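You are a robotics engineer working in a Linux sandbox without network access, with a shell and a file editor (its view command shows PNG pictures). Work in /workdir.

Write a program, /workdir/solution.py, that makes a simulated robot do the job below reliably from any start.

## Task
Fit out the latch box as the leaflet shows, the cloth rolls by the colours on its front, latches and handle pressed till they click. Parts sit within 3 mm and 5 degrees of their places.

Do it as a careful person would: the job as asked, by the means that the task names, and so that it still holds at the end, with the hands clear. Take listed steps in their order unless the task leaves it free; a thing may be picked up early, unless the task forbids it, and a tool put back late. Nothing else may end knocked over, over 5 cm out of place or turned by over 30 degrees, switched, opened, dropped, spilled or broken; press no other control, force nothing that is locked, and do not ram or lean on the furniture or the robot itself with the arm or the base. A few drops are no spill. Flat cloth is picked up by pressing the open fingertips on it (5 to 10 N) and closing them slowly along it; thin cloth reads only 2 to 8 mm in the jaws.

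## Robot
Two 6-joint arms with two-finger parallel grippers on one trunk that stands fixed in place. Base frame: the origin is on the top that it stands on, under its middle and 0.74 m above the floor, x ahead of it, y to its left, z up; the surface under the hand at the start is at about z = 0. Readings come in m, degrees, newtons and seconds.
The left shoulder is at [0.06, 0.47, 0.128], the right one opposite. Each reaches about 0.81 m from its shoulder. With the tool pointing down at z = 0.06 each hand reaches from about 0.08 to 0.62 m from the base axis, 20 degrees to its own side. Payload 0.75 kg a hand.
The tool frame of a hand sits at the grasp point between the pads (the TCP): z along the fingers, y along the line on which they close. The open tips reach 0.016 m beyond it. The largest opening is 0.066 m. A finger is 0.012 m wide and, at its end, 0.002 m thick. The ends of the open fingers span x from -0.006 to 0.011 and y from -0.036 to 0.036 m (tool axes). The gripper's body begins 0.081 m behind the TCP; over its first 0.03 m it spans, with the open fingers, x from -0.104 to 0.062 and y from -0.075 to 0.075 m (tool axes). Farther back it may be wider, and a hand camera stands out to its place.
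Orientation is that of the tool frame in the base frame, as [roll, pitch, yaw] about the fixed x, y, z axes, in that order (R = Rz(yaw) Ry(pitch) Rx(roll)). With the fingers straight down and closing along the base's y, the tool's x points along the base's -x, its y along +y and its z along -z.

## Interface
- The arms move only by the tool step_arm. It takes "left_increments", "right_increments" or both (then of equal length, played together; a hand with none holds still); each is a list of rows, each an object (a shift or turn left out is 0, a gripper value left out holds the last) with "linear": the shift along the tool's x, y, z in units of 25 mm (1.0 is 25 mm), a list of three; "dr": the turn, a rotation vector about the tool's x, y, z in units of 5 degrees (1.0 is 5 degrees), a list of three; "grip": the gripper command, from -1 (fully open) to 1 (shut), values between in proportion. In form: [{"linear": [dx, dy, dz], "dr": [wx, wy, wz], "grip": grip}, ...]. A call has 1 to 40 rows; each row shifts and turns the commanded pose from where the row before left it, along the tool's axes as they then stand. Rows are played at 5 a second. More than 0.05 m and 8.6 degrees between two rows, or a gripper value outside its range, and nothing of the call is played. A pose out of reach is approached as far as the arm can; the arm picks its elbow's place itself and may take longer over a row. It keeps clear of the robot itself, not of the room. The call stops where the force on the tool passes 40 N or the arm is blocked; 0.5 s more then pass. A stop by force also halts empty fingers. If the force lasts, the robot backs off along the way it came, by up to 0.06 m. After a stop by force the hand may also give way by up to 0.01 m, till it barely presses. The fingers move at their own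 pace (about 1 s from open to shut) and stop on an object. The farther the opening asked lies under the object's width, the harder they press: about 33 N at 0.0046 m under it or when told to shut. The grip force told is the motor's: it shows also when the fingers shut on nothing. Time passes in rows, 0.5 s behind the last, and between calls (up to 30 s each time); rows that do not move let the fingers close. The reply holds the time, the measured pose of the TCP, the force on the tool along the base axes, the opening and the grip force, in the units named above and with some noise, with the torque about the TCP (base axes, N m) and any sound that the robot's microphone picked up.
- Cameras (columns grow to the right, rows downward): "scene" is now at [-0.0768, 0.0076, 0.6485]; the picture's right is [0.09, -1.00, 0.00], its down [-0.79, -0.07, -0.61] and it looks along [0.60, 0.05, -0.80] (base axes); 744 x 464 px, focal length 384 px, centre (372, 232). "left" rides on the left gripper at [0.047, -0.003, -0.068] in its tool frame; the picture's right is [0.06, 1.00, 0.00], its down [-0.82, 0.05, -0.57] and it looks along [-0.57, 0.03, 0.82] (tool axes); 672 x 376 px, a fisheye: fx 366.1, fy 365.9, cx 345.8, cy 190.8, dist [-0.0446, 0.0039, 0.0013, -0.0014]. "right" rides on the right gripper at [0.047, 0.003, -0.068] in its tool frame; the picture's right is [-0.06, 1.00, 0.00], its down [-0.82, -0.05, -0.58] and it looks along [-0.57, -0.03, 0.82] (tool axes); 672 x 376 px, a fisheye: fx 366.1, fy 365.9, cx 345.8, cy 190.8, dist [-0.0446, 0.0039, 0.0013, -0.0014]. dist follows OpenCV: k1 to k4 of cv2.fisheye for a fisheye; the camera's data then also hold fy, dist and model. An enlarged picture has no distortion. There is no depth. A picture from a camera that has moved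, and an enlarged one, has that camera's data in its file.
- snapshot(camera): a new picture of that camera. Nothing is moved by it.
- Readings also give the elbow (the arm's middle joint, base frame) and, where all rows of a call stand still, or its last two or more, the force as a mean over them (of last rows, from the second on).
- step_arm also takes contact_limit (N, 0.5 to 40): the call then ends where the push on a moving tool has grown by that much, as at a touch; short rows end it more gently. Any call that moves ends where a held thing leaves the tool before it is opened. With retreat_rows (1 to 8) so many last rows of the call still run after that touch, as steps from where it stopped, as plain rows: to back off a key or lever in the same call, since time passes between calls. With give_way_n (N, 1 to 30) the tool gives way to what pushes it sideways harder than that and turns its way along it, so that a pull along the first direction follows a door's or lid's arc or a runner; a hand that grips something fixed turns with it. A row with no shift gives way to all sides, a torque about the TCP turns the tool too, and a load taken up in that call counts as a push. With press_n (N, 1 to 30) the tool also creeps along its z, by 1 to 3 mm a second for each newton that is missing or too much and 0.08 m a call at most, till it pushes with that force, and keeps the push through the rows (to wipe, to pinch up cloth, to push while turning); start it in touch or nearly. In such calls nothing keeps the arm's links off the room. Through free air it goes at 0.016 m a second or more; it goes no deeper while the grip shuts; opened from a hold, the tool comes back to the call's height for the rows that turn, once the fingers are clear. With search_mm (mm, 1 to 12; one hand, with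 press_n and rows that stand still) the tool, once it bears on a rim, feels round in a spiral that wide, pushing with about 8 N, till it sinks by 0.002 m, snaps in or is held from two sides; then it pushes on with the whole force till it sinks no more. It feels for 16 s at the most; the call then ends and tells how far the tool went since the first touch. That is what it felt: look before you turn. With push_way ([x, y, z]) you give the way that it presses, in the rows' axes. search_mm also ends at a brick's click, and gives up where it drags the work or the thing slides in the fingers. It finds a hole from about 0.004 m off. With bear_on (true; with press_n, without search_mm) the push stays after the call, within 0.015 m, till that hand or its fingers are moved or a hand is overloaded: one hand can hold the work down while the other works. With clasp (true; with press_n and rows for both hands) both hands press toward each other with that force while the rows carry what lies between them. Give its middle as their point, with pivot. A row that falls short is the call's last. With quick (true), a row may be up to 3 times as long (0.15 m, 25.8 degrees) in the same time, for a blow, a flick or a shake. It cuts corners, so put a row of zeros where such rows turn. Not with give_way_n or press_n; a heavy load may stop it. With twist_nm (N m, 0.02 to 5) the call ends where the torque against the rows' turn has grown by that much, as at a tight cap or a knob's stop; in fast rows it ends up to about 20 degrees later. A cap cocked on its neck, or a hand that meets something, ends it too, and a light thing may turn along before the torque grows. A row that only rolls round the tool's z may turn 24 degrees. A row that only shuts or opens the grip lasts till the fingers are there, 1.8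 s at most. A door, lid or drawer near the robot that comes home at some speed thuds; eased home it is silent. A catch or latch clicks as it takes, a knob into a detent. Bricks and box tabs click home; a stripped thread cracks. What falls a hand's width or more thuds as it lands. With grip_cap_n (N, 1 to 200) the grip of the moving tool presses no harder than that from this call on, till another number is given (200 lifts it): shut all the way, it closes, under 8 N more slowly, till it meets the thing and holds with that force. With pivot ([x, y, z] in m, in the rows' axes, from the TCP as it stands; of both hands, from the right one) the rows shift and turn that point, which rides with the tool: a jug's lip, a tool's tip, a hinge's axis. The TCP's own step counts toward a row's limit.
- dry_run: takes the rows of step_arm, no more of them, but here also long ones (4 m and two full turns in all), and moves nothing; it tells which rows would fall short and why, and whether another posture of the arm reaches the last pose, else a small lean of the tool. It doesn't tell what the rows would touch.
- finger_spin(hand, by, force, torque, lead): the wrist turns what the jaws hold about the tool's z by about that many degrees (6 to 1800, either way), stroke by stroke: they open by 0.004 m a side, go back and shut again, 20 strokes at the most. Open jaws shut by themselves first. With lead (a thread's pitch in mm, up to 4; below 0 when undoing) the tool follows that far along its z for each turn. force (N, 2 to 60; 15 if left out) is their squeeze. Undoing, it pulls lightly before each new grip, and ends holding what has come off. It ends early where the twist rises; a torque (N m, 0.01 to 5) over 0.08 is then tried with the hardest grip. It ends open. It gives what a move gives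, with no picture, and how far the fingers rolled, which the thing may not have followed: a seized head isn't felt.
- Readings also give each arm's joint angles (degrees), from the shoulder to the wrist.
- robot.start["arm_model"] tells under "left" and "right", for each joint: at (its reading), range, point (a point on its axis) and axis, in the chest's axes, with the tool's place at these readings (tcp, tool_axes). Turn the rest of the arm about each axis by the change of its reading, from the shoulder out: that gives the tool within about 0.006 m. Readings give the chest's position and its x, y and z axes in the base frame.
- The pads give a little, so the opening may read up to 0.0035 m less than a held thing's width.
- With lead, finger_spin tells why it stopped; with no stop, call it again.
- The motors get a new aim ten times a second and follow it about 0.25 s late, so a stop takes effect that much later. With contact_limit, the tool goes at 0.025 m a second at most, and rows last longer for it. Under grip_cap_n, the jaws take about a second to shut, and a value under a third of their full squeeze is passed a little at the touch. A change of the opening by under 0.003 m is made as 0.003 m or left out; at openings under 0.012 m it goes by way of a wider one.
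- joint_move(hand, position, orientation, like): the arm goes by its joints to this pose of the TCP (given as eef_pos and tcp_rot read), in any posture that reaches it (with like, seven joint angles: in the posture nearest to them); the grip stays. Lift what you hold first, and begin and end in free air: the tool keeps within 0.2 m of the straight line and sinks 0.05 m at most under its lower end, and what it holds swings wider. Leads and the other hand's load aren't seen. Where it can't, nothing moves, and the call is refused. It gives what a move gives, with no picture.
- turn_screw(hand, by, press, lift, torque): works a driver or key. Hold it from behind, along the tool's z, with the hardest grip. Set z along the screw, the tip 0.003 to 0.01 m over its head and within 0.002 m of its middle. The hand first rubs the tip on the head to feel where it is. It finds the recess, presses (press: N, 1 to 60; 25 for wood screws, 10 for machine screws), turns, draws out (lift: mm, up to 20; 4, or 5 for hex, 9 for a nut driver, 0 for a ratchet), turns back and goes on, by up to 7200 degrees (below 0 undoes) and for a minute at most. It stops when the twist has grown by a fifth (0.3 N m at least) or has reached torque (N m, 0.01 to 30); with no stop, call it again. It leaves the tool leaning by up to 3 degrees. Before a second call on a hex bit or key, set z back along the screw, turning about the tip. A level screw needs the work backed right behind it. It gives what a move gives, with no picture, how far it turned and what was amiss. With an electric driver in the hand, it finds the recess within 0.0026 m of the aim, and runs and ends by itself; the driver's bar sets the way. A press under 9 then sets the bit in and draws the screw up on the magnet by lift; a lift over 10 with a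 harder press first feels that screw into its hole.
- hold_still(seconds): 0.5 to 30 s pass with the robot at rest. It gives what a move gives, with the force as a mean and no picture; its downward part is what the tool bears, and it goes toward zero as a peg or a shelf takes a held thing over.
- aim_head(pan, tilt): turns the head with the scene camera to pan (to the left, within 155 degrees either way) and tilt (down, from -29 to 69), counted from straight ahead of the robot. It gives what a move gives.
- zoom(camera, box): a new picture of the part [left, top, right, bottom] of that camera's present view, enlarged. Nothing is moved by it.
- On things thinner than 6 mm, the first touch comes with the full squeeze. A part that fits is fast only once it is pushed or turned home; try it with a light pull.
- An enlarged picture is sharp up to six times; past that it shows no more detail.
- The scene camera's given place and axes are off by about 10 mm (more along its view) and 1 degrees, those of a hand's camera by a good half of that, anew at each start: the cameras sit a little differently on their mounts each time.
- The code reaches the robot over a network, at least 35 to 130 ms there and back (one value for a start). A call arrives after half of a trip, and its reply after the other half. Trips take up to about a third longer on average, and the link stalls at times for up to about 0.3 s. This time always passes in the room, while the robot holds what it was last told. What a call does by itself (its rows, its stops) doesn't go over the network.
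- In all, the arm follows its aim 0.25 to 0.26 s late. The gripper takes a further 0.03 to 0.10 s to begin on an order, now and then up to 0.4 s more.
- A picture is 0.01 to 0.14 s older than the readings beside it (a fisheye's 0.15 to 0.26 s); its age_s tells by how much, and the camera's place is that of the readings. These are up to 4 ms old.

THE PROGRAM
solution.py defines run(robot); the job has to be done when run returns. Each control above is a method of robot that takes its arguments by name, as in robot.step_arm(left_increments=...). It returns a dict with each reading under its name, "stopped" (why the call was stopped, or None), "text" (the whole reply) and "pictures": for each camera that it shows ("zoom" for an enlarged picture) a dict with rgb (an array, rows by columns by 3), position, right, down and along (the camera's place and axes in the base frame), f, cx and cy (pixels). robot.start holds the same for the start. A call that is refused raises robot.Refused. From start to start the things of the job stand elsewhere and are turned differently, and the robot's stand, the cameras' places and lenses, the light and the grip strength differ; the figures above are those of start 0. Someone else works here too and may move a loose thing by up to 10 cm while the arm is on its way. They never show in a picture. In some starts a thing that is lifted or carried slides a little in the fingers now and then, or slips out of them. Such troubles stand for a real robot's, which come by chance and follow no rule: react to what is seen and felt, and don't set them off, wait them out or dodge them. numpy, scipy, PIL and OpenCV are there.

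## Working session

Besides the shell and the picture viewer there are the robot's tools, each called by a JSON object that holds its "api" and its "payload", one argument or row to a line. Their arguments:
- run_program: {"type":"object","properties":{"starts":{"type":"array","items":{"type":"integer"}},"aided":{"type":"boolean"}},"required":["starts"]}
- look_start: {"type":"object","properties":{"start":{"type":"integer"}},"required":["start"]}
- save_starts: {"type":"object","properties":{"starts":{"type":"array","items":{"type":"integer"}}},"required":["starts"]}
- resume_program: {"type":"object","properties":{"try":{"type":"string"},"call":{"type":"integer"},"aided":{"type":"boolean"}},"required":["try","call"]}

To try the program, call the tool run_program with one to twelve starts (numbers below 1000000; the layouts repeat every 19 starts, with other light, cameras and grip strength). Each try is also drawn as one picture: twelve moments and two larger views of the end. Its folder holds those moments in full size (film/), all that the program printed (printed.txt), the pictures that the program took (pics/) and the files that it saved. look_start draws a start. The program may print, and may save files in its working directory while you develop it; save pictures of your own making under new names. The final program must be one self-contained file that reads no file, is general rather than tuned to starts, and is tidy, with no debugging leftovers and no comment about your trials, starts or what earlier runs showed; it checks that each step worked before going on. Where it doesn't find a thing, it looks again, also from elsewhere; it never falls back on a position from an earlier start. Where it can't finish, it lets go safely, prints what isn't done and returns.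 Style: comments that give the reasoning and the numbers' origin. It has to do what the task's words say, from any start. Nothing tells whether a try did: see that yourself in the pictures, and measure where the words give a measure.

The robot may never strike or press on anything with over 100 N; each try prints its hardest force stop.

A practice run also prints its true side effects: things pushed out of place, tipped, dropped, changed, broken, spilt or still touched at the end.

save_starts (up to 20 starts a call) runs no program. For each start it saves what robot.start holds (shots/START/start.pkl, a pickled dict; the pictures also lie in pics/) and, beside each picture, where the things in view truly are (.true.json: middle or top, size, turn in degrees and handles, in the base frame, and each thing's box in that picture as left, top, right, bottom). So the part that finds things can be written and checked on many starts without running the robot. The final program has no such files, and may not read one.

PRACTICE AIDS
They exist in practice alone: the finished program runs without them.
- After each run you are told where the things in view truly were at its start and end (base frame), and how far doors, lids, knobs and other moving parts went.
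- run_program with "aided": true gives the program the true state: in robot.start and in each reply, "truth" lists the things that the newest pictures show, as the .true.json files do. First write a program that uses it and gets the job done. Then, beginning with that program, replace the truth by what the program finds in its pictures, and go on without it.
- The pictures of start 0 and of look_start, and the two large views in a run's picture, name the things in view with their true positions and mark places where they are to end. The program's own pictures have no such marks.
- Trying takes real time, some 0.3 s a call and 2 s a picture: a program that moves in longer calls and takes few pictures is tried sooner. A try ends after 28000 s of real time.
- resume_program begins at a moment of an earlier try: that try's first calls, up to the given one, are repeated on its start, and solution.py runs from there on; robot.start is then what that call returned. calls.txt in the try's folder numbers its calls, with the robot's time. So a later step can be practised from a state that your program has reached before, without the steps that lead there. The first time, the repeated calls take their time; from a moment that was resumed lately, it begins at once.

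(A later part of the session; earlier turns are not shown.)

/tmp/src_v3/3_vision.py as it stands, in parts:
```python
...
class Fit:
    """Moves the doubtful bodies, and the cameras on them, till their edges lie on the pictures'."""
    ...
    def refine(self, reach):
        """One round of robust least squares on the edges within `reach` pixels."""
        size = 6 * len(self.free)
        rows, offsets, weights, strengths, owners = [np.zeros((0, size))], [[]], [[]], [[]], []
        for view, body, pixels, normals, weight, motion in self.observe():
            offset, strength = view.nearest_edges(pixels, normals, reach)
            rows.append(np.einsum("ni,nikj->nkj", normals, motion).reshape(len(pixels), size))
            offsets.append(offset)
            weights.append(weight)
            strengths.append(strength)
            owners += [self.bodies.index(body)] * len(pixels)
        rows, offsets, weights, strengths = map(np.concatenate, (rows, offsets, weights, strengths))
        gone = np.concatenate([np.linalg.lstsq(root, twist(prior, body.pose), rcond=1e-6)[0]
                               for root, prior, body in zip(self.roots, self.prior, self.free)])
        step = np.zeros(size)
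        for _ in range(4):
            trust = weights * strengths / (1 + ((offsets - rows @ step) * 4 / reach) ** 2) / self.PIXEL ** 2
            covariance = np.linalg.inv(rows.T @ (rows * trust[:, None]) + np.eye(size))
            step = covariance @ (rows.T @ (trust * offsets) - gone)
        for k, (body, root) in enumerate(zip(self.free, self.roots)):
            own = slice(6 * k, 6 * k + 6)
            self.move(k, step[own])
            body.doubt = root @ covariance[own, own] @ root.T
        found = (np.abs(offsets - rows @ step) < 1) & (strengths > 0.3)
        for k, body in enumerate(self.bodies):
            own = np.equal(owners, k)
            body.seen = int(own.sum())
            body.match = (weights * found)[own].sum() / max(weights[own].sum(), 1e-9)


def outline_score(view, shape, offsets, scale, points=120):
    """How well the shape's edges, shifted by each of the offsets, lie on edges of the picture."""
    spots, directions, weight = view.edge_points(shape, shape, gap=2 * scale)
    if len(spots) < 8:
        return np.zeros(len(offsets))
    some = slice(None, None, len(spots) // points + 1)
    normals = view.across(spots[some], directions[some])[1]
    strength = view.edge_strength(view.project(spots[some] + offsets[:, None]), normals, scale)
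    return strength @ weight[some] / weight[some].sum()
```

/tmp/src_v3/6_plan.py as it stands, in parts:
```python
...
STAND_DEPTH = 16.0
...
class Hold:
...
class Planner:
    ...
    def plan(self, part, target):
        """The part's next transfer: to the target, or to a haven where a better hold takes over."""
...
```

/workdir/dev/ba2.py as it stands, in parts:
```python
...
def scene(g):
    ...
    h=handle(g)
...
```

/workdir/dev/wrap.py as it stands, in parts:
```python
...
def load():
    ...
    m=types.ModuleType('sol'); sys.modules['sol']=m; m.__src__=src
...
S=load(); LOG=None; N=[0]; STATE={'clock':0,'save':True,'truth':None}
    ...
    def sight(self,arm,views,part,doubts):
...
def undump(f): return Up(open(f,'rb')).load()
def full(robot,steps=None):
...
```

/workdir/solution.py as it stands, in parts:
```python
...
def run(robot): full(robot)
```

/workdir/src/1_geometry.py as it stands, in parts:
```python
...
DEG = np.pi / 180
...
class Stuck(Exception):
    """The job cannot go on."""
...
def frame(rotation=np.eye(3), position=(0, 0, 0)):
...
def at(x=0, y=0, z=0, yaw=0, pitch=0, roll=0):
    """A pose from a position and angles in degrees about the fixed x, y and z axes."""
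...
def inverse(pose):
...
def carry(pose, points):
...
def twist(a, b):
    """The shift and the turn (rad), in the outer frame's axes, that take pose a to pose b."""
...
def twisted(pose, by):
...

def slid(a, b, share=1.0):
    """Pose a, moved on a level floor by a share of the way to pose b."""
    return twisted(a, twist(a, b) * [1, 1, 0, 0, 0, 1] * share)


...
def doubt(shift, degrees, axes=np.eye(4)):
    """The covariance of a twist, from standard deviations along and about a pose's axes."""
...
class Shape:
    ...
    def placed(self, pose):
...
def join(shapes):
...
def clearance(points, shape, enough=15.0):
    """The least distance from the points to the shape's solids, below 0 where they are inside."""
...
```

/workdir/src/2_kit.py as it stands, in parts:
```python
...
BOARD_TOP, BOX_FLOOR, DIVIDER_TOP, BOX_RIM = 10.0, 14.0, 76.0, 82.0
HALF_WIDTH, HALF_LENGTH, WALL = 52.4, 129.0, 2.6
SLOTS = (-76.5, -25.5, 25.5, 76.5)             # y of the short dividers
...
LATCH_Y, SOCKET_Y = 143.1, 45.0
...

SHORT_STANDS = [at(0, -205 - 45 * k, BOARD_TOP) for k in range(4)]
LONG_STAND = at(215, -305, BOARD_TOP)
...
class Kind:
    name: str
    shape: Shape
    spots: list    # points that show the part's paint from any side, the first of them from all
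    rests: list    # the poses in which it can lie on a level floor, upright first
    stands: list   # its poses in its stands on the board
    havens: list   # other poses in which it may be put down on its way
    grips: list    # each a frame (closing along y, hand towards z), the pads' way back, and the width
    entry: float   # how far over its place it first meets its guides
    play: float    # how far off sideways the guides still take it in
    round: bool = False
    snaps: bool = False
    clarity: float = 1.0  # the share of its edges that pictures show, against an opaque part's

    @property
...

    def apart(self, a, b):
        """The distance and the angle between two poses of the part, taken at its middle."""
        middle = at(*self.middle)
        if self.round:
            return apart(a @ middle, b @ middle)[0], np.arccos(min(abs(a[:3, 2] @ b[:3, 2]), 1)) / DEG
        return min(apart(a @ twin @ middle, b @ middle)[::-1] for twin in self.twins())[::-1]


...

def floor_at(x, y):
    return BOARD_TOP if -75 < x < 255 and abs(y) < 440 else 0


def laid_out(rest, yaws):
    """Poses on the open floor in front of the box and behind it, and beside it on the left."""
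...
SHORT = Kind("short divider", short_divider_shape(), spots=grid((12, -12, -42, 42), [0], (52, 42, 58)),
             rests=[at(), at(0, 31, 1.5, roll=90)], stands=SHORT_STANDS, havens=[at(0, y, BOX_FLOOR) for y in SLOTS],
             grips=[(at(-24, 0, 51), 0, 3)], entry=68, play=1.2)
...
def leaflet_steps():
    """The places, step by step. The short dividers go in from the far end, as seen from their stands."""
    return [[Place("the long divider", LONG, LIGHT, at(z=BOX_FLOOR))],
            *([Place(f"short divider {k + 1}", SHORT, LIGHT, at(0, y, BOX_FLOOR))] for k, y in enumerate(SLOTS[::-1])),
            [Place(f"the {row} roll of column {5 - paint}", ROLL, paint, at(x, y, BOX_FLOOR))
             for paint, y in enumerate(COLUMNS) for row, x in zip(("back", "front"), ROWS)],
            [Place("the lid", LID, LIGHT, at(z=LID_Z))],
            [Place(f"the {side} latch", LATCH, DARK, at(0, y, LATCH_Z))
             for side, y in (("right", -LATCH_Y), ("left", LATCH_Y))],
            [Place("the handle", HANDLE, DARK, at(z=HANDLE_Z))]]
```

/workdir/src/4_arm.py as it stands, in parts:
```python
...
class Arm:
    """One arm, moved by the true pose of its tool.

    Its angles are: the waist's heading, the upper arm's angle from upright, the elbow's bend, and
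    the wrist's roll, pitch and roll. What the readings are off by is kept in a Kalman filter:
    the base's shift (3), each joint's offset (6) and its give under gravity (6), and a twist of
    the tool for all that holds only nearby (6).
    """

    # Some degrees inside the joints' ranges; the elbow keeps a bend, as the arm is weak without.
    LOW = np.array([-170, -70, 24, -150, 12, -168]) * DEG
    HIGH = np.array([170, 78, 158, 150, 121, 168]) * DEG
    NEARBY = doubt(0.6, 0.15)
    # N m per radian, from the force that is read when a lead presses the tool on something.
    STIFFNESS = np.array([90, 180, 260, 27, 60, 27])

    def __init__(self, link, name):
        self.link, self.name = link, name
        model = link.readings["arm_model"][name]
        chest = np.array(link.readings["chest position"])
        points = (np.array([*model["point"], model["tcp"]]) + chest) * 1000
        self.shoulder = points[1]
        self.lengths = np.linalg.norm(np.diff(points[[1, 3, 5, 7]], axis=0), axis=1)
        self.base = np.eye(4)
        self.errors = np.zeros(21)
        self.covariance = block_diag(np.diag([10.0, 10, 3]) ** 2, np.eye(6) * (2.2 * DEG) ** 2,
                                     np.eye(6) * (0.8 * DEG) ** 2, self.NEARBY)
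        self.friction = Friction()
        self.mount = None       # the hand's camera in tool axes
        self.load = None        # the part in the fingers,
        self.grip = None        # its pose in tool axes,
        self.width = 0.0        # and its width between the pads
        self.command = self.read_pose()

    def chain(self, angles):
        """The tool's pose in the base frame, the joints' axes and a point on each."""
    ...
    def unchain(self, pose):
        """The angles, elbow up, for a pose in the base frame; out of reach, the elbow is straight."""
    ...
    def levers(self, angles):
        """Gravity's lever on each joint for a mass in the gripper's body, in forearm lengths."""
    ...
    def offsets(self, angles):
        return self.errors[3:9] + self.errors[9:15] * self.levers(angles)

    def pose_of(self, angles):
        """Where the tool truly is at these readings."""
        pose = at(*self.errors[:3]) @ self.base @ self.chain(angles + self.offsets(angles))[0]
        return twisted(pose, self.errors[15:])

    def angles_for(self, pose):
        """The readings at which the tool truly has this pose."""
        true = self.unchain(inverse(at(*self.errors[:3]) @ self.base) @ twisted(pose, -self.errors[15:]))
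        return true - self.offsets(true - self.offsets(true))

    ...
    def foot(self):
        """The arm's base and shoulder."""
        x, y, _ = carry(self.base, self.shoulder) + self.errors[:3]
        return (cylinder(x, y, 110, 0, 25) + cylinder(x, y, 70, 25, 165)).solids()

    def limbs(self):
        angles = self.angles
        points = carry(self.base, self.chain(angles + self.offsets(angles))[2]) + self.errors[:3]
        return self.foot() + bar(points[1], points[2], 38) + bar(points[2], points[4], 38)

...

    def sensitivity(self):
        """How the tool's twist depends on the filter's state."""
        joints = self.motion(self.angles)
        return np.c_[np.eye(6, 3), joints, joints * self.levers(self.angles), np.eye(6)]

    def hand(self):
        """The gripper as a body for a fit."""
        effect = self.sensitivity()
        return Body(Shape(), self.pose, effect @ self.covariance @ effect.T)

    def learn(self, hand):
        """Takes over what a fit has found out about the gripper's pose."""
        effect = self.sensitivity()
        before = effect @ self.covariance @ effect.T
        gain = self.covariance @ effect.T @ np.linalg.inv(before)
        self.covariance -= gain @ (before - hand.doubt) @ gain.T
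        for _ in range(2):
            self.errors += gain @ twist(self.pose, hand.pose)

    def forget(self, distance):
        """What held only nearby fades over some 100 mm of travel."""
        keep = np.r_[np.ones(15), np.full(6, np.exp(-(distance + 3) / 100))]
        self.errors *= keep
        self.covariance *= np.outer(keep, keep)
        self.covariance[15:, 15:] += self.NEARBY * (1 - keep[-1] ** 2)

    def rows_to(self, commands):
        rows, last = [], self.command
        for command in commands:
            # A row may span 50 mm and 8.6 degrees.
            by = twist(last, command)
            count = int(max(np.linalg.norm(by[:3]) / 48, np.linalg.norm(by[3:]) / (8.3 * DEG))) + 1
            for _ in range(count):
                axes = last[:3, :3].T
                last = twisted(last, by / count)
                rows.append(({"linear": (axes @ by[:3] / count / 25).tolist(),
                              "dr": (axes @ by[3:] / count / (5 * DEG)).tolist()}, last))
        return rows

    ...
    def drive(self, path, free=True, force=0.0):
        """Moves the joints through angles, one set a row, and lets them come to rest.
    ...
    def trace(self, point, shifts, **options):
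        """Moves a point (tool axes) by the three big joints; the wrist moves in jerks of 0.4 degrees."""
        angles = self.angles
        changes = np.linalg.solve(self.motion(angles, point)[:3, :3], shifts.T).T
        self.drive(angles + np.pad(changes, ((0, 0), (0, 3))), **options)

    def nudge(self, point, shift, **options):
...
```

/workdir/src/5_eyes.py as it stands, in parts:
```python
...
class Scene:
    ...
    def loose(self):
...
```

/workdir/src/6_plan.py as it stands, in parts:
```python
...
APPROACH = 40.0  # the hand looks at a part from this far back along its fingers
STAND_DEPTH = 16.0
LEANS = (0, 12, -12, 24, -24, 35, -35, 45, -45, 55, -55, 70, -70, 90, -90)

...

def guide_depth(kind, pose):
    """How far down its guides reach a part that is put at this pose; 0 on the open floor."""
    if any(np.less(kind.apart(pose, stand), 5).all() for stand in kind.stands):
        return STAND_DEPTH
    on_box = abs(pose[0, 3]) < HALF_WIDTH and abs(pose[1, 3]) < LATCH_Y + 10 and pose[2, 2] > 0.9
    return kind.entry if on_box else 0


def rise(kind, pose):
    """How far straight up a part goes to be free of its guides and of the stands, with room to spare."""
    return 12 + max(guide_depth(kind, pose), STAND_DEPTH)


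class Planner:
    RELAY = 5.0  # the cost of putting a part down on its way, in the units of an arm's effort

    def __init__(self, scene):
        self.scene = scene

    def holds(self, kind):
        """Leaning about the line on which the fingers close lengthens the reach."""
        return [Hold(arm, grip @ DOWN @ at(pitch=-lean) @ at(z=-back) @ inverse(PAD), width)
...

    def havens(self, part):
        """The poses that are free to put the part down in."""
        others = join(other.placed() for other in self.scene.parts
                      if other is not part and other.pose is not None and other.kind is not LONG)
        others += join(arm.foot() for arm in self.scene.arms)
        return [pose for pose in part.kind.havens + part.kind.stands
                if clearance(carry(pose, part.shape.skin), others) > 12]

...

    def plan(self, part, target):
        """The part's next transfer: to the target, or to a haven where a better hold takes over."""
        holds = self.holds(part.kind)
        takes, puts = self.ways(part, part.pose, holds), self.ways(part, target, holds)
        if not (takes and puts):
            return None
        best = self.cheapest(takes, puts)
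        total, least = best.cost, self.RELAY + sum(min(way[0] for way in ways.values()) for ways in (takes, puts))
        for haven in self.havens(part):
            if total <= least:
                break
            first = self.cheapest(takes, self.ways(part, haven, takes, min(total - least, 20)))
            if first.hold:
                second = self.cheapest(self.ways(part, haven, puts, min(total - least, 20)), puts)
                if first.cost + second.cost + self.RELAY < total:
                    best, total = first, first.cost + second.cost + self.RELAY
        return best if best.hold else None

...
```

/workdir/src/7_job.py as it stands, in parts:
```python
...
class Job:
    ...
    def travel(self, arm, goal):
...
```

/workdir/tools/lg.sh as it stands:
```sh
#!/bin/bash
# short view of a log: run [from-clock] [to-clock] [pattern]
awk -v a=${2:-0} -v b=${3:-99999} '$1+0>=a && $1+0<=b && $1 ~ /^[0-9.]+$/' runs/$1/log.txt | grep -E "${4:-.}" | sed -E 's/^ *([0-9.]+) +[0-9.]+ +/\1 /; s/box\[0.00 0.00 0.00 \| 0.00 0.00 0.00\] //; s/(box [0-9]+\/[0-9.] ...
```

```bash
cd /workdir; ls runs/019_start33 | grep -v '^f[0-9]'; cat > /tmp/p1.py <<'E'
import sys; sys.path.insert(0,'/workdir/dev')
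from wrap import *
import cProfile,pstats
files=sorted(glob.glob('/workdir/runs/019_start33/sights/*.pkl'))[::16]
D=[undump(f) for f in files]
def go():
    for sc,arm,views,part,doubts,meta in D:
        arm.covariance[15:,15:]+=S.doubt(2.5,.6)
        sc.sight(arm,views,part,doubts)
cProfile.run('go()','/tmp/prof'); print(len(D)); pstats.Stats('/tmp/prof').sort_stats('cumtime').print_stats(22)
E
python3 /tmp/p1.py | cut -c1-130 | tail -32
```

```text
calls.txt
film
film.png
log.txt
pics
printed.txt
rec.pkl
setback0311.pkl
setback0351.pkl
setback0389.pkl
setback0433.pkl
setback0534.pkl
setback1404.pkl
setback1469.pkl
sights
solution.py
survey007.pkl
survey066.pkl
survey169.pkl
survey187.pkl
survey194.pkl
survey213.pkl
Thu Dec 24 12:36:06 2026    /tmp/prof

         992325 function calls (976858 primitive calls) in 10.713 seconds

   Ordered by: cumulative time
   List reduced from 257 to 22 due to restriction <22>

   ncalls  tottime  percall  cumtime  percall filename:lineno(function)
        1    0.000    0.000   10.714   10.714 {built-in method builtins.exec}
        1    0.000    0.000   10.713   10.713 <string>:1(<module>)
        1    0.000    0.000   10.713   10.713 /tmp/p1.py:6(go)
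       12    0.001    0.000   10.710    0.893 /tmp/sol_5778.py:1411(sight)
       28    0.006    0.000   10.540    0.376 /tmp/sol_5778.py:605(__init__)
       12    0.002    0.000    8.449    0.704 /tmp/sol_5778.py:1380(look)
       62    0.763    0.012    5.937    0.096 /tmp/sol_5778.py:657(search)
       65    0.018    0.000    3.575    0.055 /tmp/sol_5778.py:619(sample)
     1070    0.215    0.000    3.422    0.003 /tmp/sol_5778.py:522(edge_points)
      140    0.371    0.003    2.931    0.021 /tmp/sol_5778.py:689(refine)
     1070    1.396    0.001    2.741    0.003 /tmp/sol_5778.py:506(hidden)
      748    1.926    0.003    2.637    0.004 /tmp/sol_5778.py:572(edge_strength)
     1936    0.085    0.000    1.407    0.001 /tmp/sol_5778.py:634(observe)
     1100    0.541    0.000    1.387    0.001 /tmp/sol_5778.py:552(nearest_edges)
    14892    0.424    0.000    1.131    0.000 /tmp/sol_5778.py:494(project)
    35291    1.025    0.000    1.025    0.000 {method 'reduce' of 'numpy.ufunc' objects}
     1369    0.095    0.000    0.925    0.001 /tmp/sol_5778.py:546(motion)
     3300    0.637    0.000    0.637    0.000 {remap}
     4280    0.006    0.000    0.407    0.000 {method 'all' of 'numpy.ndarray' objects}
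     1734    0.030    0.000    0.340    0.000 /tmp/sol_5778.py:540(across)
```

```bash
cd /workdir; cat > /tmp/p2.py <<'E'
import sys; sys.path.insert(0,'/workdir/dev')
from wrap import *
for s in (23,33):
    R=pickle.load(open(f'/workdir/runs/019_start{s}/rec.pkl','rb'))
    seen=set()
    for r in R:
        if r['by'].startswith('nudge/put') or 'put' in r['by']:
            J=r['J']; d=np.linalg.solve(J[:3,:3],np.eye(3)*10); rot=np.degrees(np.linalg.norm(J[3:,:3]@d,axis=0))
            key=(r['load'],r['arm'],tuple(np.round(np.degrees(r['end'][:3])/12)))
            if key in seen: continue
            seen.add(key); print(s,r['load'],r['arm'],np.degrees(r['end']).round(),'deg per 10mm',rot)
E
python3 /tmp/p2.py | head -50; W=210 tools/lg.sh 019_start33 255 315 "put|sight|=====|PRINT"
```

```text
23 long divider right [ 68.  43.  49.  14.  64. -24.] deg per 10mm [0.96 0.99 1.02]
23 long divider right [ 68.  45.  54.  15.  58. -26.] deg per 10mm [0.96 0.97 0.95]
23 short divider right [75. 40. 52. -7. 84. 76.] deg per 10mm [1.14 0.99 1.19]
23 short divider right [75. 40. 59. -7. 77. 77.] deg per 10mm [1.14 0.95 1.11]
23 short divider right [75. 43. 62. -7. 72. 79.] deg per 10mm [1.14 0.96 1.04]
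23 short divider left [-61.   9.  95.  -3.  76. -59.] deg per 10mm [1.49 0.84 1.71]
23 short divider left [-61.  13. 103.  -3.  64. -59.] deg per 10mm [1.5  0.87 1.65]
23 short divider right [ 79.  39.  57. -17.  80.  82.] deg per 10mm [1.16 0.96 1.16]
23 short divider left [-64.  17.  85.  -3.  78. -62.] deg per 10mm [1.37 0.76 1.53]
23 short divider left [-64.  19.  86.  -3.  76. -63.] deg per 10mm [1.36 0.79 1.49]
23 short divider left [-64.  20.  92.  -3.  68. -63.] deg per 10mm [1.37 0.8  1.45]
23 short divider left [-67.  25.  73.  -3.  81. -65.] deg per 10mm [1.25 0.8  1.37]
23 short divider left [-67.  27.  78.  -3.  74. -65.] deg per 10mm [1.26 0.82 1.31]
23 short divider left [-67.  30.  81.  -3.  69. -65.] deg per 10mm [1.26 0.85 1.24]
23 short divider right [70. 43. 46.  5. 90. 71.] deg per 10mm [1.12 1.12 1.19]
23 cloth roll left [-67.  36.  52.   1.  80. -21.] deg per 10mm [1.08 0.91 1.2 ]
23 cloth roll left [-67.  36.  59.   2.  73. -22.] deg per 10mm [1.07 0.88 1.13]
23 cloth roll left [-73.  33.  67.   3.  68. -28.] deg per 10mm [1.12 0.8  1.14]
23 cloth roll left [-65.  26.  68.   1.  75. -19.] deg per 10mm [1.14 0.76 1.28]
23 cloth roll left [-65.  29.  78.   1.  61. -20.] deg per 10mm [1.13 0.78 1.17]
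23 cloth roll left [-56.  17.  80.  -3.  84.   5.] deg per 10mm [1.28 0.9  1.56]
23 cloth roll left [-62.  14.  91.  -4.  75. -15.] deg per 10mm [1.42 0.79 1.59]
23 cloth roll left [-52.   9.  90.  -3.  81.  -5.] deg per 10mm [1.33 1.03 1.71]
23 cloth roll left [-51.  12.  91.  -4.  80.  -4.] deg per 10mm [1.32 1.04 1.68]
23 cloth roll left [-59.   4.  95.  -3.  81. -12.] deg per 10mm [1.56 0.91 1.83]
23 cloth roll left [-59.   7. 103.  -4.  70. -12.] deg per 10mm [1.56 0.93 1.81]
23 lid left [-60.  16.  84. -10.  70.  33.] deg per 10mm [1.22 0.76 1.42]
23 latch right [ 60.  17.  91.  19.  50. -38.] deg per 10mm [1.13 0.71 1.29]
23 latch right [ 60.  19.  92.  19.  47. -38.] deg per 10mm [1.13 0.73 1.26]
23 latch right [ 85.  51.  67.  16.  15. -15.] deg per 10mm [0.89 0.95 0.75]
23 latch left [-17.  -9. 135. -71.  57. 116.] deg per 10mm [0.8  2.26 2.34]
23 latch left [-17.  -6. 136. -73.  57. 118.] deg per 10mm [0.76 2.23 2.35]
33 long divider right [ 67.  32.  65.   4.  71. -23.] deg per 10mm [1.09 0.84 1.19]
33 long divider right [ 68.  34.  70.   4.  64. -24.] deg per 10mm [1.09 0.84 1.13]
33 short divider right [ 77.  42.  49. -12.  85.  78.] deg per 10mm [1.13 1.03 1.18]
33 short divider right [ 77.  43.  51. -13.  83.  78.] deg per 10mm [1.13 1.04 1.13]
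33 short divider right [ 77.  42.  56. -13.  78.  80.] deg per 10mm [1.13 0.99 1.1 ]
33 short divider left [-69.  26.  73.   1.  79. -69.] deg per 10mm [1.26 0.8  1.37]
33 short divider left [-69.  28.  79.   1.  71. -69.] deg per 10mm [1.26 0.8  1.31]
33 short divider left [-69.  31.  83.   0.  65. -69.] deg per 10mm [1.27 0.84 1.24]
33 short divider right [ 78.  41.  52. -14.  84.  79.] deg per 10mm [1.14 1.01 1.17]
33 short divider right [ 78.  42.  52. -14.  83.  80.] deg per 10mm [1.13 1.01 1.14]
33 short divider right [ 78.  30.  69. -16.  77.  81.] deg per 10mm [1.23 0.76 1.28]
33 short divider right [ 78.  30.  69. -17.  76.  81.] deg per 10mm [1.24 0.75 1.28]
33 short divider right [ 79.  32.  71. -21.  75.  84.] deg per 10mm [1.24 0.78 1.25]
33 short divider right [ 79.  34.  79. -23.  64.  88.] deg per 10mm [1.25 0.78 1.16]
33 short divider right [ 80.  42.  57. -19.  77.  84.] deg per 10mm [1.14 0.97 1.1 ]
33 short divider left [-72.  39.  70.   1.  70. -71.] deg per 10mm [1.17 0.92 1.1 ]
33 short divider right [71. 34. 62. -1. 84. 71.] deg per 10mm [1.19 0.9  1.27]
33 short divider right [69. 26. 82. -1. 72. 69.] deg per 10mm [1.29 0.79 1.34]
255.8 sight short divider (-0.3 -250.1 10.0 | 0.0 0 -0.2) 0.97 ERR [-0.3 -0.1  0. ]
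260.1 sight short divider (-0.1 -250.1 10.0 | 0.0 0 -0.2) 0.95 ERR [-0.1 -0.1  0. ]
270.9 persist/put/travel r n=23 to (-24.1 25.2 155.2 | -180.0 12.0 179.9) off [-0.20 1.15 2.26 | 0.44 -0.07 -0.06] F [ 3. 13.  5.] load (-0.2 26.8 98.3 | 0.4 -0.1 -0.1)
270.9 sight short divider (0.5 27.4 99.2 | 0.3 0.7 -0.2) 0.75 ERR [1.9 0.3 3.2]
273.5 put/settle/glide r n=2 to (-25.7 25.3 145.3 | 179.8 12.7 180.0) off [-0.65 -1.15 -0.74 | -0.17 -0.20 0.22] F [1. 2. 0.] load (-0.7 24.1 86.3 | -0.2 -0.2 0.2)
273.5 sight short divider (-0.8 24.3 86.1 | -0.2 0 0.2) 0.80 ERR [2.2 0.4 3.1]
285.3 put/nudge/trace r n=7 to (-24.8 26.3 132.9 | -179.2 11.9 -179.9) off [-0.59 -0.02 7.40 | 0.93 -0.08 0.08] F [-2. -5.  1.] load (-0.8 26.2 81.4 | -0.1 0.8 -0.1)
285.3 sight short divider (-1.1 26.5 81.2 | 0.1 1.0 -0.3) 0.79 ERR [ 2.4 -0.5  2.2]
291.3 put/feel/trace r n=20 to (-24.6 26.2 134.2 | -179.5 11.8 179.9) off [-0.40 0.98 5.44 | 0.76 -0.06 -0.16] F [ 2. 11.  7.] load (-0.6 27.1 80.7 | 0.1 1.1 -0.5)
293.5 put/nudge/trace r n=5 to (-24.5 26.3 133.1 | -179.5 11.7 179.7) off [0.58 0.81 6.08 | 0.79 -0.18 0.07] F [ 3. 10.  7.] load (0.5 27.0 80.2 | 0.1 1.1 -0.5)
293.5 sight short divider (0.9 26.9 80.4 | 0 1.4 -0.4) 0.80 ERR [ 3.6 -0.1  3.4]
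299.7 put/feel/trace r n=20 to (-24.7 26.3 133.4 | -179.5 11.7 179.8) off [0.93 -0.21 5.72 | 0.76 -0.08 -0.19] F [-0. -4.  0.] load (0.7 25.9 80.2 | 0 1.5 -0.5)
301.9 put/nudge/trace r n=5 to (-24.6 26.3 133.1 | -179.6 11.6 179.7) off [0.85 -0.00 5.98 | 0.77 -0.16 -0.08] F [-0.  0.  3.] load (0.8 26.1 80.0 | 0.1 1.5 -0.5)
301.9 sight short divider (0.7 26.4 80.1 | 0.1 1.8 -0.4) 0.81 ERR [ 3.7 -0.6  3.1]
308.0 put/feel/trace r n=20 to (-24.4 26.2 133.3 | -179.7 11.6 179.7) off [0.94 0.21 5.72 | 0.71 -0.16 0.02] F [ 4. 13.  8.] load (0.8 26.3 79.9 | 0.1 1.8 -0.3)
310.2 put/nudge/trace r n=5 to (-24.4 26.1 133.1 | -179.7 11.6 179.8) off [1.14 0.34 5.84 | 0.79 -0.26 -0.08] F [1. 2. 5.] load (1.1 26.5 80.0 | 0.1 1.7 -0.3)
311.7 PRINT Trying again: the short divider does not go in.
314.2 persist/put/travel r n=6 to (-26.4 25.3 154.2 | 179.7 13.6 179.9) off [-0.55 -0.34 -2.06 | -0.08 0.16 0.10] F [-2. -6. -4.] load (-1.0 24.9 93.8 | -0.1 0.2 0.0)
314.2 sight short divider (-1.1 25.2 93.9 | 0 0.4 0.2) 0.67 ERR [3.1 0.2 2.9]
```

```bash
cd /workdir; W=190 tools/lg.sh 019_start33 1330 1700 "=====|PRINT|heard|press|put/nudge|sight latch|sight handle" | head -75
```

```text
1336.2 sight latch (-20.3 -399.9 11.4 | 0.0 0.0 -0.4) 0.81 
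1340.4 sight latch (-20.3 -400.1 11.4 | 0.0 0.0 -0.2) 0.82 
1349.3 sight latch (-0.2 -142.1 101.5 | 1.0 0.1 -0.1) 0.86 
1351.5 sight latch (-1.0 -141.2 91.6 | 0.4 0.2 -0.1) 0.84 
1356.5 put/nudge/trace r n=7 to (-0.3 -141.0 119.3 | 178.8 9.5 -90.5) off [0.10 0.99 3.08 | 0.40 -0.13 0.11] F [0. 3. 5.] load (-1.0 -140.5 81.7 | -0.8 1.1 -0.0)
1356.5 sight latch (-0.9 -140.7 81.6 | -0.8 1.2 -0.0) 0.81 
1364.3 put/nudge/trace r n=4 to (0.3 -140.5 114.2 | 178.0 8.7 -90.7) off [-0.56 -0.09 -0.24 | -0.02 0.08 -0.17] F [-2. -5. -4.] load (-1.7 -141.8 73.2 | -2.0 2.1 -0.4)
1366.1 put/nudge/trace r n=3 to (0.5 -140.3 111.2 | 177.8 8.4 -91.0) off [-0.81 -0.33 1.45 | 0.14 -0.01 0.12] F [-3. -5. -1.] load (-1.9 -142.0 71.9 | -2.2 2.3 -0.4)
1366.1 sight latch (-1.6 -141.8 72.2 | -2.0 2.2 -0.4) 0.90 
1368.3 advance/fit/press r n=2 to (-0.1 -140.6 113.0 | 177.8 8.5 -90.9) off [-0.10 -0.00 -0.10 | -0.10 0.00 0.10] F [ 2.  3. 10.] load (-1.7 -141.8 72.1 | -2.1 2.2 -0.3)
1369.9 << step_arm None ['heard: snap']
1369.9 advance/fit/press r n=2 to (-0.1 -140.6 112.9 | 177.8 8.5 -90.9) off [-0.20 -0.32 -0.93 | -0.11 -0.39 0.23] F [ 1.  0. 14.] load (-1.5 -142.1 71.2 | -2.1 1.8 -0.2)
1371.5 advance/fit/press r n=2 to (-0.3 -140.9 112.0 | 178.2 8.4 -90.6) off [-0.00 0.00 0.00 | 0.00 0.00 0.10] F [ 1.  1. -3.] load (-1.5 -142.0 71.2 | -2.1 1.8 -0.1)
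1371.5 sight latch (-1.3 -141.7 70.4 | -2.2 1.9 -0.1) 0.85 
1375.1 sight latch (-2.1 -142.8 70.4 | -2.2 1.9 -0.2) 0.70 
1375.1 ===== latch (59.7 -399.9 11.4 | 0.0 0.0 -0.6) -> (-1.3 144.3 70.5 | 0.0 0.0 0.0) 17.2s ('right', 'cost 6.6', 'via', '(-145.0 -178.0 8.0 | -90.0 0.0 0.0)', 'tilt 55 35', 'bend 112 86')
1404.5 sight latch (59.6 -399.8 11.4 | 0 0.0 179.4) 0.69 
1404.5 PRINT Setback: the latch is not where it was.
1412.7 ===== latch (59.6 -399.8 11.4 | 0 0.0 179.7) -> (-1.3 144.3 70.5 | 0.0 0.0 0.0) 17.0s ('right', 'cost 6.6', 'via', '(-145.0 -178.0 8.0 | -90.0 0.0 0.0)', 'tilt 55 35', 'bend 112 86')
1438.5 sight latch (59.7 -399.7 11.4 | 0 0.0 179.7) 0.75 
1442.6 sight latch (60.1 -399.9 11.4 | 0 0.0 179.7) 0.73 
1460.0 sight latch (-146.2 -180.7 23.1 | -89.9 0.2 -0.2) 0.65 
1463.3 put/nudge/trace r n=8 to (-144.7 -139.7 19.7 | 179.5 -36.0 -90.0) off [-0.10 -0.20 0.69 | 0.03 0.06 -0.02] F [-1.  1. -3.] load (-145.1 -178.4 11.5 | -91.4 0.3 -0.4)
1465.1 put/nudge/trace r n=3 to (-144.6 -139.4 16.6 | 179.4 -36.5 -90.0) off [-0.25 -0.13 -0.14 | -0.14 -0.03 0.02] F [-0.  3.  1.] load (-145.2 -178.2 8.0 | -91.9 0.3 -0.4)
1465.1 sight latch (-145.2 -178.2 7.9 | -92.0 0.4 -0.3) 0.73 
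1469.0 sight latch (-144.9 -177.9 7.5 | -90.0 -0.1 -0.0) 0.50 
1469.0 PRINT Setback: the latch is not where it was.
1477.8 ===== latch (-144.9 -177.9 7.5 | -90.0 -0.1 -0.0) -> (-1.8 145.0 70.5 | 0.0 0.0 0.1) 8.0s ('left', 'cost 6.9', 'via', '(-1.8 145.0 70.5 | 0.0 0.0 0.1)', 'tilt 35 55', 'bend 65 131')
1498.4 sight latch (-143.8 -181.1 7.5 | 90.0 0.1 179.8) 0.68 
1502.6 sight latch (-143.4 -182.7 7.5 | 90.0 0.1 -179.7) 0.80 
1521.4 sight latch (0 140.5 103.7 | -0.5 -0.8 0.1) 0.80 
1525.4 sight latch (-0.8 144.7 93.3 | 0.5 0.0 -0.3) 0.96 
1538.6 put/nudge/trace l n=8 to (-1.2 158.6 112.3 | 178.8 -53.0 -89.6) off [0.50 0.04 -0.80 | 0.08 0.42 0.16] F [ 0. -3. -6.] load (-1.7 145.4 77.9 | 1.8 1.4 -0.5)
1540.6 put/nudge/trace l n=4 to (-0.5 158.0 107.2 | 177.2 -52.4 -88.3) off [0.23 0.13 -0.99 | 0.22 -0.02 -0.07] F [4. 0. 0.] load (-1.6 145.4 72.4 | 2.5 1.9 -0.6)
1542.2 put/nudge/trace l n=2 to (-0.3 157.7 104.4 | 176.9 -52.0 -88.1) off [-0.06 0.26 0.17 | 0.10 0.10 0.27] F [ 1. -1.  2.] load (-1.8 145.4 70.6 | 2.8 2.2 -0.4)
1542.2 sight latch (-1.7 144.2 70.6 | 2.2 2.2 -0.4) 0.81 
1546.1 sight latch (-2.4 145.2 70.6 | 2.2 2.2 1.1) 0.74 
1546.1 ===== latch (-2.4 145.2 70.6 | 2.2 2.2 1.1) -> (-1.1 144.2 70.5 | 0.0 0.0 0.0) 1.5s ('left', 'cost 0.7', 'via', '(-1.1 144.2 70.5 | 0.0 0.0 -180.0)', 'tilt 10 12', 'bend 99 102')
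1557.6 sight latch (-2.2 144.7 70.6 | -2.2 -2.2 -178.8) 0.60 
1561.9 sight latch (-1.8 144.2 70.6 | -2.2 -2.2 -179.2) 0.85 
1572.1 put/nudge/trace l n=2 to (0.8 143.0 111.7 | -177.2 10.0 91.5) off [-0.87 -0.10 0.03 | -0.09 -0.11 0.04] F [ 3. -6.  5.] load (-2.0 144.0 70.5 | -2.1 -2.1 -179.0)
1572.1 sight latch (-1.8 143.7 70.2 | -2.0 -1.8 -179.4) 0.81 
1574.2 advance/fit/press l n=2 to (-0.3 142.7 111.8 | -177.3 10.1 91.5) off [-0.19 0.11 -0.39 | 0.10 -0.00 -0.00] F [ 6. -8. 16.] load (-2.0 143.9 69.9 | -2.1 -1.8 -179.4)
1575.8 << step_arm None ['heard: snap']
1575.8 advance/fit/press l n=2 to (-0.3 142.7 111.8 | -177.3 10.1 91.5) off [-0.68 0.02 -1.41 | 0.00 -0.10 -0.08] F [ 2. -3. 13.] load (-2.4 143.7 68.8 | -2.0 -1.7 -179.5)
1577.4 advance/fit/press l n=2 to (-1.0 142.7 110.4 | -177.4 10.1 91.4) off [0.20 -0.00 0.20 | -0.00 0.00 -0.00] F [ 3. -4.  1.] load (-2.2 143.6 69.1 | -2.0 -1.7 -179.5)
1577.4 sight latch (-2.0 144.0 69.2 | -2.0 -1.6 -179.6) 0.83 
1581.1 sight latch (-1.9 144.2 69.2 | -2.0 -1.6 -179.5) 0.68 
1581.1 ===== handle (108.0 -290.1 10.0 | 0.0 0.0 39.7) -> (-1.4 1.0 113.0 | 0.0 0.0 -0.0) 1.2s ('right', 'cost 0.9', 'via', '(-1.4 1.0 113.0 | 0.0 0.0 -0.0)', 'tilt 12 12', 'bend 108 63')
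1595.9 sight handle (108.0 -290.1 10.0 | 0.0 0.0 -140.5) 0.93 
1600.3 sight handle (108.4 -290.1 10.0 | 0 0 -140.5) 0.94 
1614.3 sight handle (1.0 -1.0 140.0 | 0.3 0 -0.4) 0.87 
1617.0 sight handle (-1.2 0.9 128.8 | 0.3 0.1 -0.0) 0.80 
1628.7 put/nudge/trace r n=7 to (-1.2 2.6 168.4 | 180.0 9.9 -89.7) off [0.08 -0.30 1.37 | 0.18 -0.08 0.10] F [-5. -9. -6.] load (-1.4 0.9 117.9 | -1.3 0.3 0.1)
1630.7 put/nudge/trace r n=4 to (-1.0 3.0 164.9 | 179.9 9.6 -89.6) off [0.06 0.22 1.56 | 0.11 -0.11 -0.09] F [-1. -4.  1.] load (-1.3 1.4 114.6 | -1.7 0.4 0.0)
1630.7 sight handle (-1.0 1.4 114.2 | -1.6 0.6 -0.1) 0.90 
1633.4 advance/fit/press r n=2 to (-0.5 3.3 166.2 | 179.9 9.7 -89.7) off [0.10 -0.29 -1.30 | 0.00 0.00 -0.00] F [ 6. 14. 20.] load (-0.9 1.2 112.9 | -1.6 0.5 -0.1)
1635.0 advance/fit/press r n=2 to (-0.6 3.3 166.2 | 179.9 9.7 -89.7) off [-0.00 -0.69 -1.40 | -0.20 0.00 -0.10] F [ 2.  7. 19.] load (-1.0 0.6 112.9 | -1.8 0.5 -0.2)
1636.6 << step_arm None ['heard: snap']
1636.6 advance/fit/press r n=2 to (-0.6 3.3 166.2 | 179.9 9.7 -89.7) off [-0.00 -1.09 -2.30 | -0.30 0.00 -0.20] F [ 5. 13. 27.] load (-1.1 0.1 112.0 | -1.9 0.5 -0.3)
1638.2 advance/fit/press r n=2 to (-0.6 2.2 163.9 | 179.9 9.4 -89.9) off [-0.20 -0.30 0.41 | -0.10 0.10 0.02] F [ -5. -11.  -9.] load (-1.4 -0.2 112.4 | -2.0 0.6 -0.3)
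1638.2 sight handle (-1.4 0.7 112.7 | -0.7 0.7 -0.3) 0.88 
1642.3 sight handle (-1.7 0.9 112.7 | -0.7 0.7 -0.4) 0.89 
```

```bash
cd /workdir; cp -r src /tmp/src_v4; python3 - <<'E'
import re
def sub(f,a,b,n=1):
    s=open(f).read(); assert s.count(a)>=1,(f,a[:60]); assert n!=1 or s.count(a)==1,(f,a[:60],s.count(a)); open(f,'w').write(s.replace(a,b))
g='src/1_geometry.py'
sub(g,'''def slid(a, b, share=1.0):''','''def lever(pivot, point):
    """The matrix that gives a twist about the pivot as the same motion about the point."""
    matrix = np.eye(6)
    matrix[:3, 3:] = np.cross(pivot - point, np.eye(3)).T
    return matrix


def slid(a, b, share=1.0):''')

k='src/2_kit.py'
sub(k,'''def floor_at(x, y):
    return BOARD_TOP if -75 < x < 255 and abs(y) < 440 else 0
''','''def floor_at(x, y):
    if abs(x) < HALF_WIDTH and abs(y) < HALF_LENGTH:
        return BOX_FLOOR
    return BOARD_TOP if -75 < x < 255 and abs(y) < 440 else 0
''')
sub(k,'''stands=SHORT_STANDS, havens=[at(0, y, BOX_FLOOR) for y in SLOTS],''','''stands=SHORT_STANDS, havens=[],''')
sub(k,'''    havens: list   # other poses in which it may be put down on its way''','''    havens: list   # poses on the open floor in which it may be put down on its way''')
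sub(k,'''    def apart(self, a, b):
        """The distance and the angle between two poses of the part''','''    def on_box(self, pose):
        return abs(pose[0, 3]) < HALF_WIDTH and abs(pose[1, 3]) < LATCH_Y + 10 and abs(pose[2, 2]) > 0.9

    def guide_depth(self, pose):
        """How far down its guides reach the part at this pose; 0 on the open floor."""
        if any(np.less(self.apart(pose, stand), 5).all() for stand in self.stands):
            return STAND_DEPTH
        return self.entry if self.on_box(pose) else 0

    def rise(self, pose):
        """How far straight up it goes to be free of its guides and of the stands, with room to spare."""
        return 12 + max(self.guide_depth(pose), STAND_DEPTH)

    def apart(self, a, b):
        """The distance and the angle between two poses of the part''')
sub(k,'''SHORT_STANDS = [''','''STAND_DEPTH = 16.0
SHORT_STANDS = [''')
sub(k,'''    """The places, step by step. The short dividers go in from the far end, as seen from their stands."""''',
'''    """The places, step by step.

    Short dividers and latches go in from the far end, as seen from their stands: the places that
    are still open then serve to pass a part from one hand to the other.
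    """''')
sub(k,'''(("right", -LATCH_Y), ("left", LATCH_Y))''','''(("left", LATCH_Y), ("right", -LATCH_Y))''')

v='src/3_vision.py'
sub(v,'''            body.match = (weights * found)[own].sum() / max(weights[own].sum(), 1e-9)
''','''            body.match = (weights * found)[own].sum() / max(weights[own].sum(), 1e-9)
        self.match = weights @ found / max(weights.sum(), 1e-9)


def best_fit(views, bodies, body, doubts):
    """Fits with ever wider doubts of one body, as a fit that starts too sure may stick at wrong edges.

    A wider doubt wins only if it explains the pictures better. Gives the winner's number.
    """
    def state():
        return [dict(vars(thing)) for thing in views + bodies]

    def restore(saved):
        for thing, values in zip(views + bodies, saved):
            vars(thing).update(values)

    start, winner, best, best_match = state(), None, None, -1
    for number, wide in enumerate(doubts):
        restore(start)
        body.doubt = wide
        match = Fit(views, bodies).match
        if match > best_match + 0.015:
            winner, best, best_match = number, state(), match
        elif best_match > 0.7:  # a true fit finds about 0.8 of the edges
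            break
    restore(best)
    return winner
''')

a='src/4_arm.py'
sub(a,'''    the wrist's roll, pitch and roll. What the readings are off by is kept in a Kalman filter:
    the base's shift (3), each joint's offset (6) and its give under gravity (6), and a twist of
    the tool for all that holds only nearby (6).
''','''    the wrist's roll, pitch and roll. What the readings are off by is kept in a Kalman filter, in
    five rows of six: the base's twist, each joint's offset, its give under gravity, the tool's
    twist on the wrist, and a twist for all that holds only nearby.
''')
sub(a,'''    NEARBY = doubt(0.6, 0.15)
''','''    NEARBY = doubt(0.6, 0.15)
    FIRST_DOUBT = block_diag(doubt([10, 10, 3], [0.3, 0.3, 0]), np.eye(6) * (2.2 * DEG) ** 2,
                             np.eye(6) * (0.8 * DEG) ** 2, doubt(1, 0.5), NEARBY)
    # The doubt that comes back when a picture contradicts the filter: about 2.5 mm at the tool.
    SURPRISE = FIRST_DOUBT / 100 + block_diag(np.zeros((24, 24)), doubt(2, 0.5))
''')
sub(a,'''        self.errors = np.zeros(21)
        self.covariance = block_diag(np.diag([10.0, 10, 3]) ** 2, np.eye(6) * (2.2 * DEG) ** 2,
                                     np.eye(6) * (0.8 * DEG) ** 2, self.NEARBY)
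''','''        self.errors, self.covariance = np.zeros((5, 6)), self.FIRST_DOUBT
''')
sub(a,'''        return self.errors[3:9] + self.errors[9:15] * self.levers(angles)
''','''        return self.errors[1] + self.errors[2] * self.levers(angles)

    @property
    def footing(self):
        """The base frame's true pose."""
        return twisted(self.base, self.errors[0])
''')
sub(a,'''        pose = at(*self.errors[:3]) @ self.base @ self.chain(angles + self.offsets(angles))[0]
        return twisted(pose, self.errors[15:])
''','''        pose = self.footing @ self.chain(angles + self.offsets(angles))[0] @ twisted(at(), self.errors[3])
        return twisted(pose, self.errors[4])
''')
sub(a,'''        true = self.unchain(inverse(at(*self.errors[:3]) @ self.base) @ twisted(pose, -self.errors[15:]))
''','''        pose = twisted(pose, -self.errors[4]) @ inverse(twisted(at(), self.errors[3]))
        true = self.unchain(inverse(self.footing) @ pose)
''')
sub(a,'''        x, y, _ = carry(self.base, self.shoulder) + self.errors[:3]
''','''        x, y, _ = carry(self.footing, self.shoulder)
''')
sub(a,'''        points = carry(self.base, self.chain(angles + self.offsets(angles))[2]) + self.errors[:3]
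''','''        points = carry(self.footing, self.chain(angles + self.offsets(angles))[2])
''')
s=open(a).read(); i=s.index('    def sensitivity(self):'); j=s.index('    def rows_to(self')
s=s[:i]+'''    def sensitivity(self):
        """How the tool's twist depends on the filter's state."""
        pose, joints = self.pose, self.motion(self.angles)
        return np.c_[lever(self.footing[:3, 3], pose[:3, 3]), joints, joints * self.levers(self.angles),
                     block_diag(pose[:3, :3], pose[:3, :3]), np.eye(6)]

    def doubt(self, surprise=0):
        effect = self.sensitivity()
        return effect @ (self.covariance + surprise * self.SURPRISE) @ effect.T

    def learn(self, hand, surprise):
        """Takes over what a fit has found out about the gripper's pose."""
        effect, before = self.sensitivity(), self.doubt(surprise)
        self.covariance = self.covariance + surprise * self.SURPRISE
        gain = self.covariance @ effect.T @ np.linalg.inv(before)
        self.covariance -= gain @ (before - hand.doubt) @ gain.T
        for _ in range(2):
            self.errors += (gain @ twist(self.pose, hand.pose)).reshape(5, 6)

    def forget(self, distance):
        """What held only nearby fades over some 100 mm of travel."""
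        keep = np.r_[np.ones(24), np.full(6, np.exp(-(distance + 3) / 100))]
        self.errors *= keep.reshape(5, 6)
        self.covariance = self.covariance * np.outer(keep, keep)
        self.covariance[24:, 24:] += self.NEARBY * (1 - keep[-1] ** 2)

'''+s[j:]
open(a,'w').write(s)
sub(a,'''        """Moves a point (tool axes) by the three big joints; the wrist moves in jerks of 0.4 degrees."""
        angles = self.angles
        changes = np.linalg.solve(self.motion(angles, point)[:3, :3], shifts.T).T
        self.drive(angles + np.pad(changes, ((0, 0), (0, 3))), **options)
''','''        """Shifts a point (tool axes) finely. The wrist moves in jerks of 0.4 degrees, so the three
        big joints do that alone, unless that turns the tool by over 2 degrees."""
        angles = self.angles
        motion = self.motion(angles, point)
        changes = np.pad(np.linalg.solve(motion[:3, :3], shifts.T).T, ((0, 0), (0, 3)))
        if np.linalg.norm(motion[3:] @ changes[-1]) > 2 * DEG:
            changes = np.linalg.solve(motion, np.pad(shifts, ((0, 0), (0, 3))).T).T
        self.drive(angles + changes, **options)
''')

p='src/6_plan.py'
s=open(p).read(); i=s.index('def guide_depth('); j=s.index('class Planner:'); s=s[:i]+s[j:]
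s=s.replace('STAND_DEPTH = 16.0\n','').replace('rise(kind, pose)','kind.rise(pose)'); open(p,'w').write(s)
s=open(p).read(); i=s.index('    def havens(self'); j=s.index('    def plan(self')
s=s[:i]+'''    def free(self, part, poses):
        """Those of the poses in which nothing is in the part's way."""
        others = join(other.placed() for other in self.scene.loose() if other is not part and other.pose is not None)
        others += join(arm.foot() for arm in self.scene.arms)
        return [pose for pose in poses if clearance(carry(pose, part.shape.skin), others) > 12]

    def havens(self, part):
        return self.free(part, self.scene.seats(part.kind) + part.kind.havens)

    def aside(self, arm):
        """The best pose to put the held part down in, other than the one that it is over now.

        Where the hold suits no haven, the part goes on the open floor just as it is held.
        """
        part, hold, now = arm.load, Hold(arm, inverse(arm.grip), arm.width), arm.pose @ arm.grip
        as_held = frame(now[:3, :3])
        as_held[2, 3] = -carry(as_held, part.shape.skin)[:, 2].min()
        for poses in (self.havens(part), self.free(part, laid_out(as_held, range(0, 360, 45)))):
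            ways = [way for pose in poses if np.linalg.norm((pose - now)[:2, 3]) > 15
                    for way in self.ways(part, pose, [hold]).values()]
            if ways:
                return min(ways, key=lambda way: way[0] + apart(way[1], now)[0] / 200)[1]
        raise Stuck(f"there is no room to put the {part.kind.name} down")

'''+s[j:]
open(p,'w').write(s)
E
grep -n "guide_depth\|rise(" src/*.py
```

```text
src/2_kit.py:150:    def guide_depth(self, pose):
src/2_kit.py:156:    def rise(self, pose):
src/2_kit.py:158:        return 12 + max(self.guide_depth(pose), STAND_DEPTH)
src/6_plan.py:46:                others = (tool @ at(z=-APPROACH), at(z=kind.rise(pose)) @ tool)
src/7_job.py:141:        part, kind, depth = arm.load, arm.load.kind, guide_depth(arm.load.kind, target)
src/7_job.py:203:        if not (part.kind.snaps and guide_depth(part.kind, target)):
src/7_job.py:264:            arm.glide(at(z=rise(kind, part.pose)) @ arm.pose)
```

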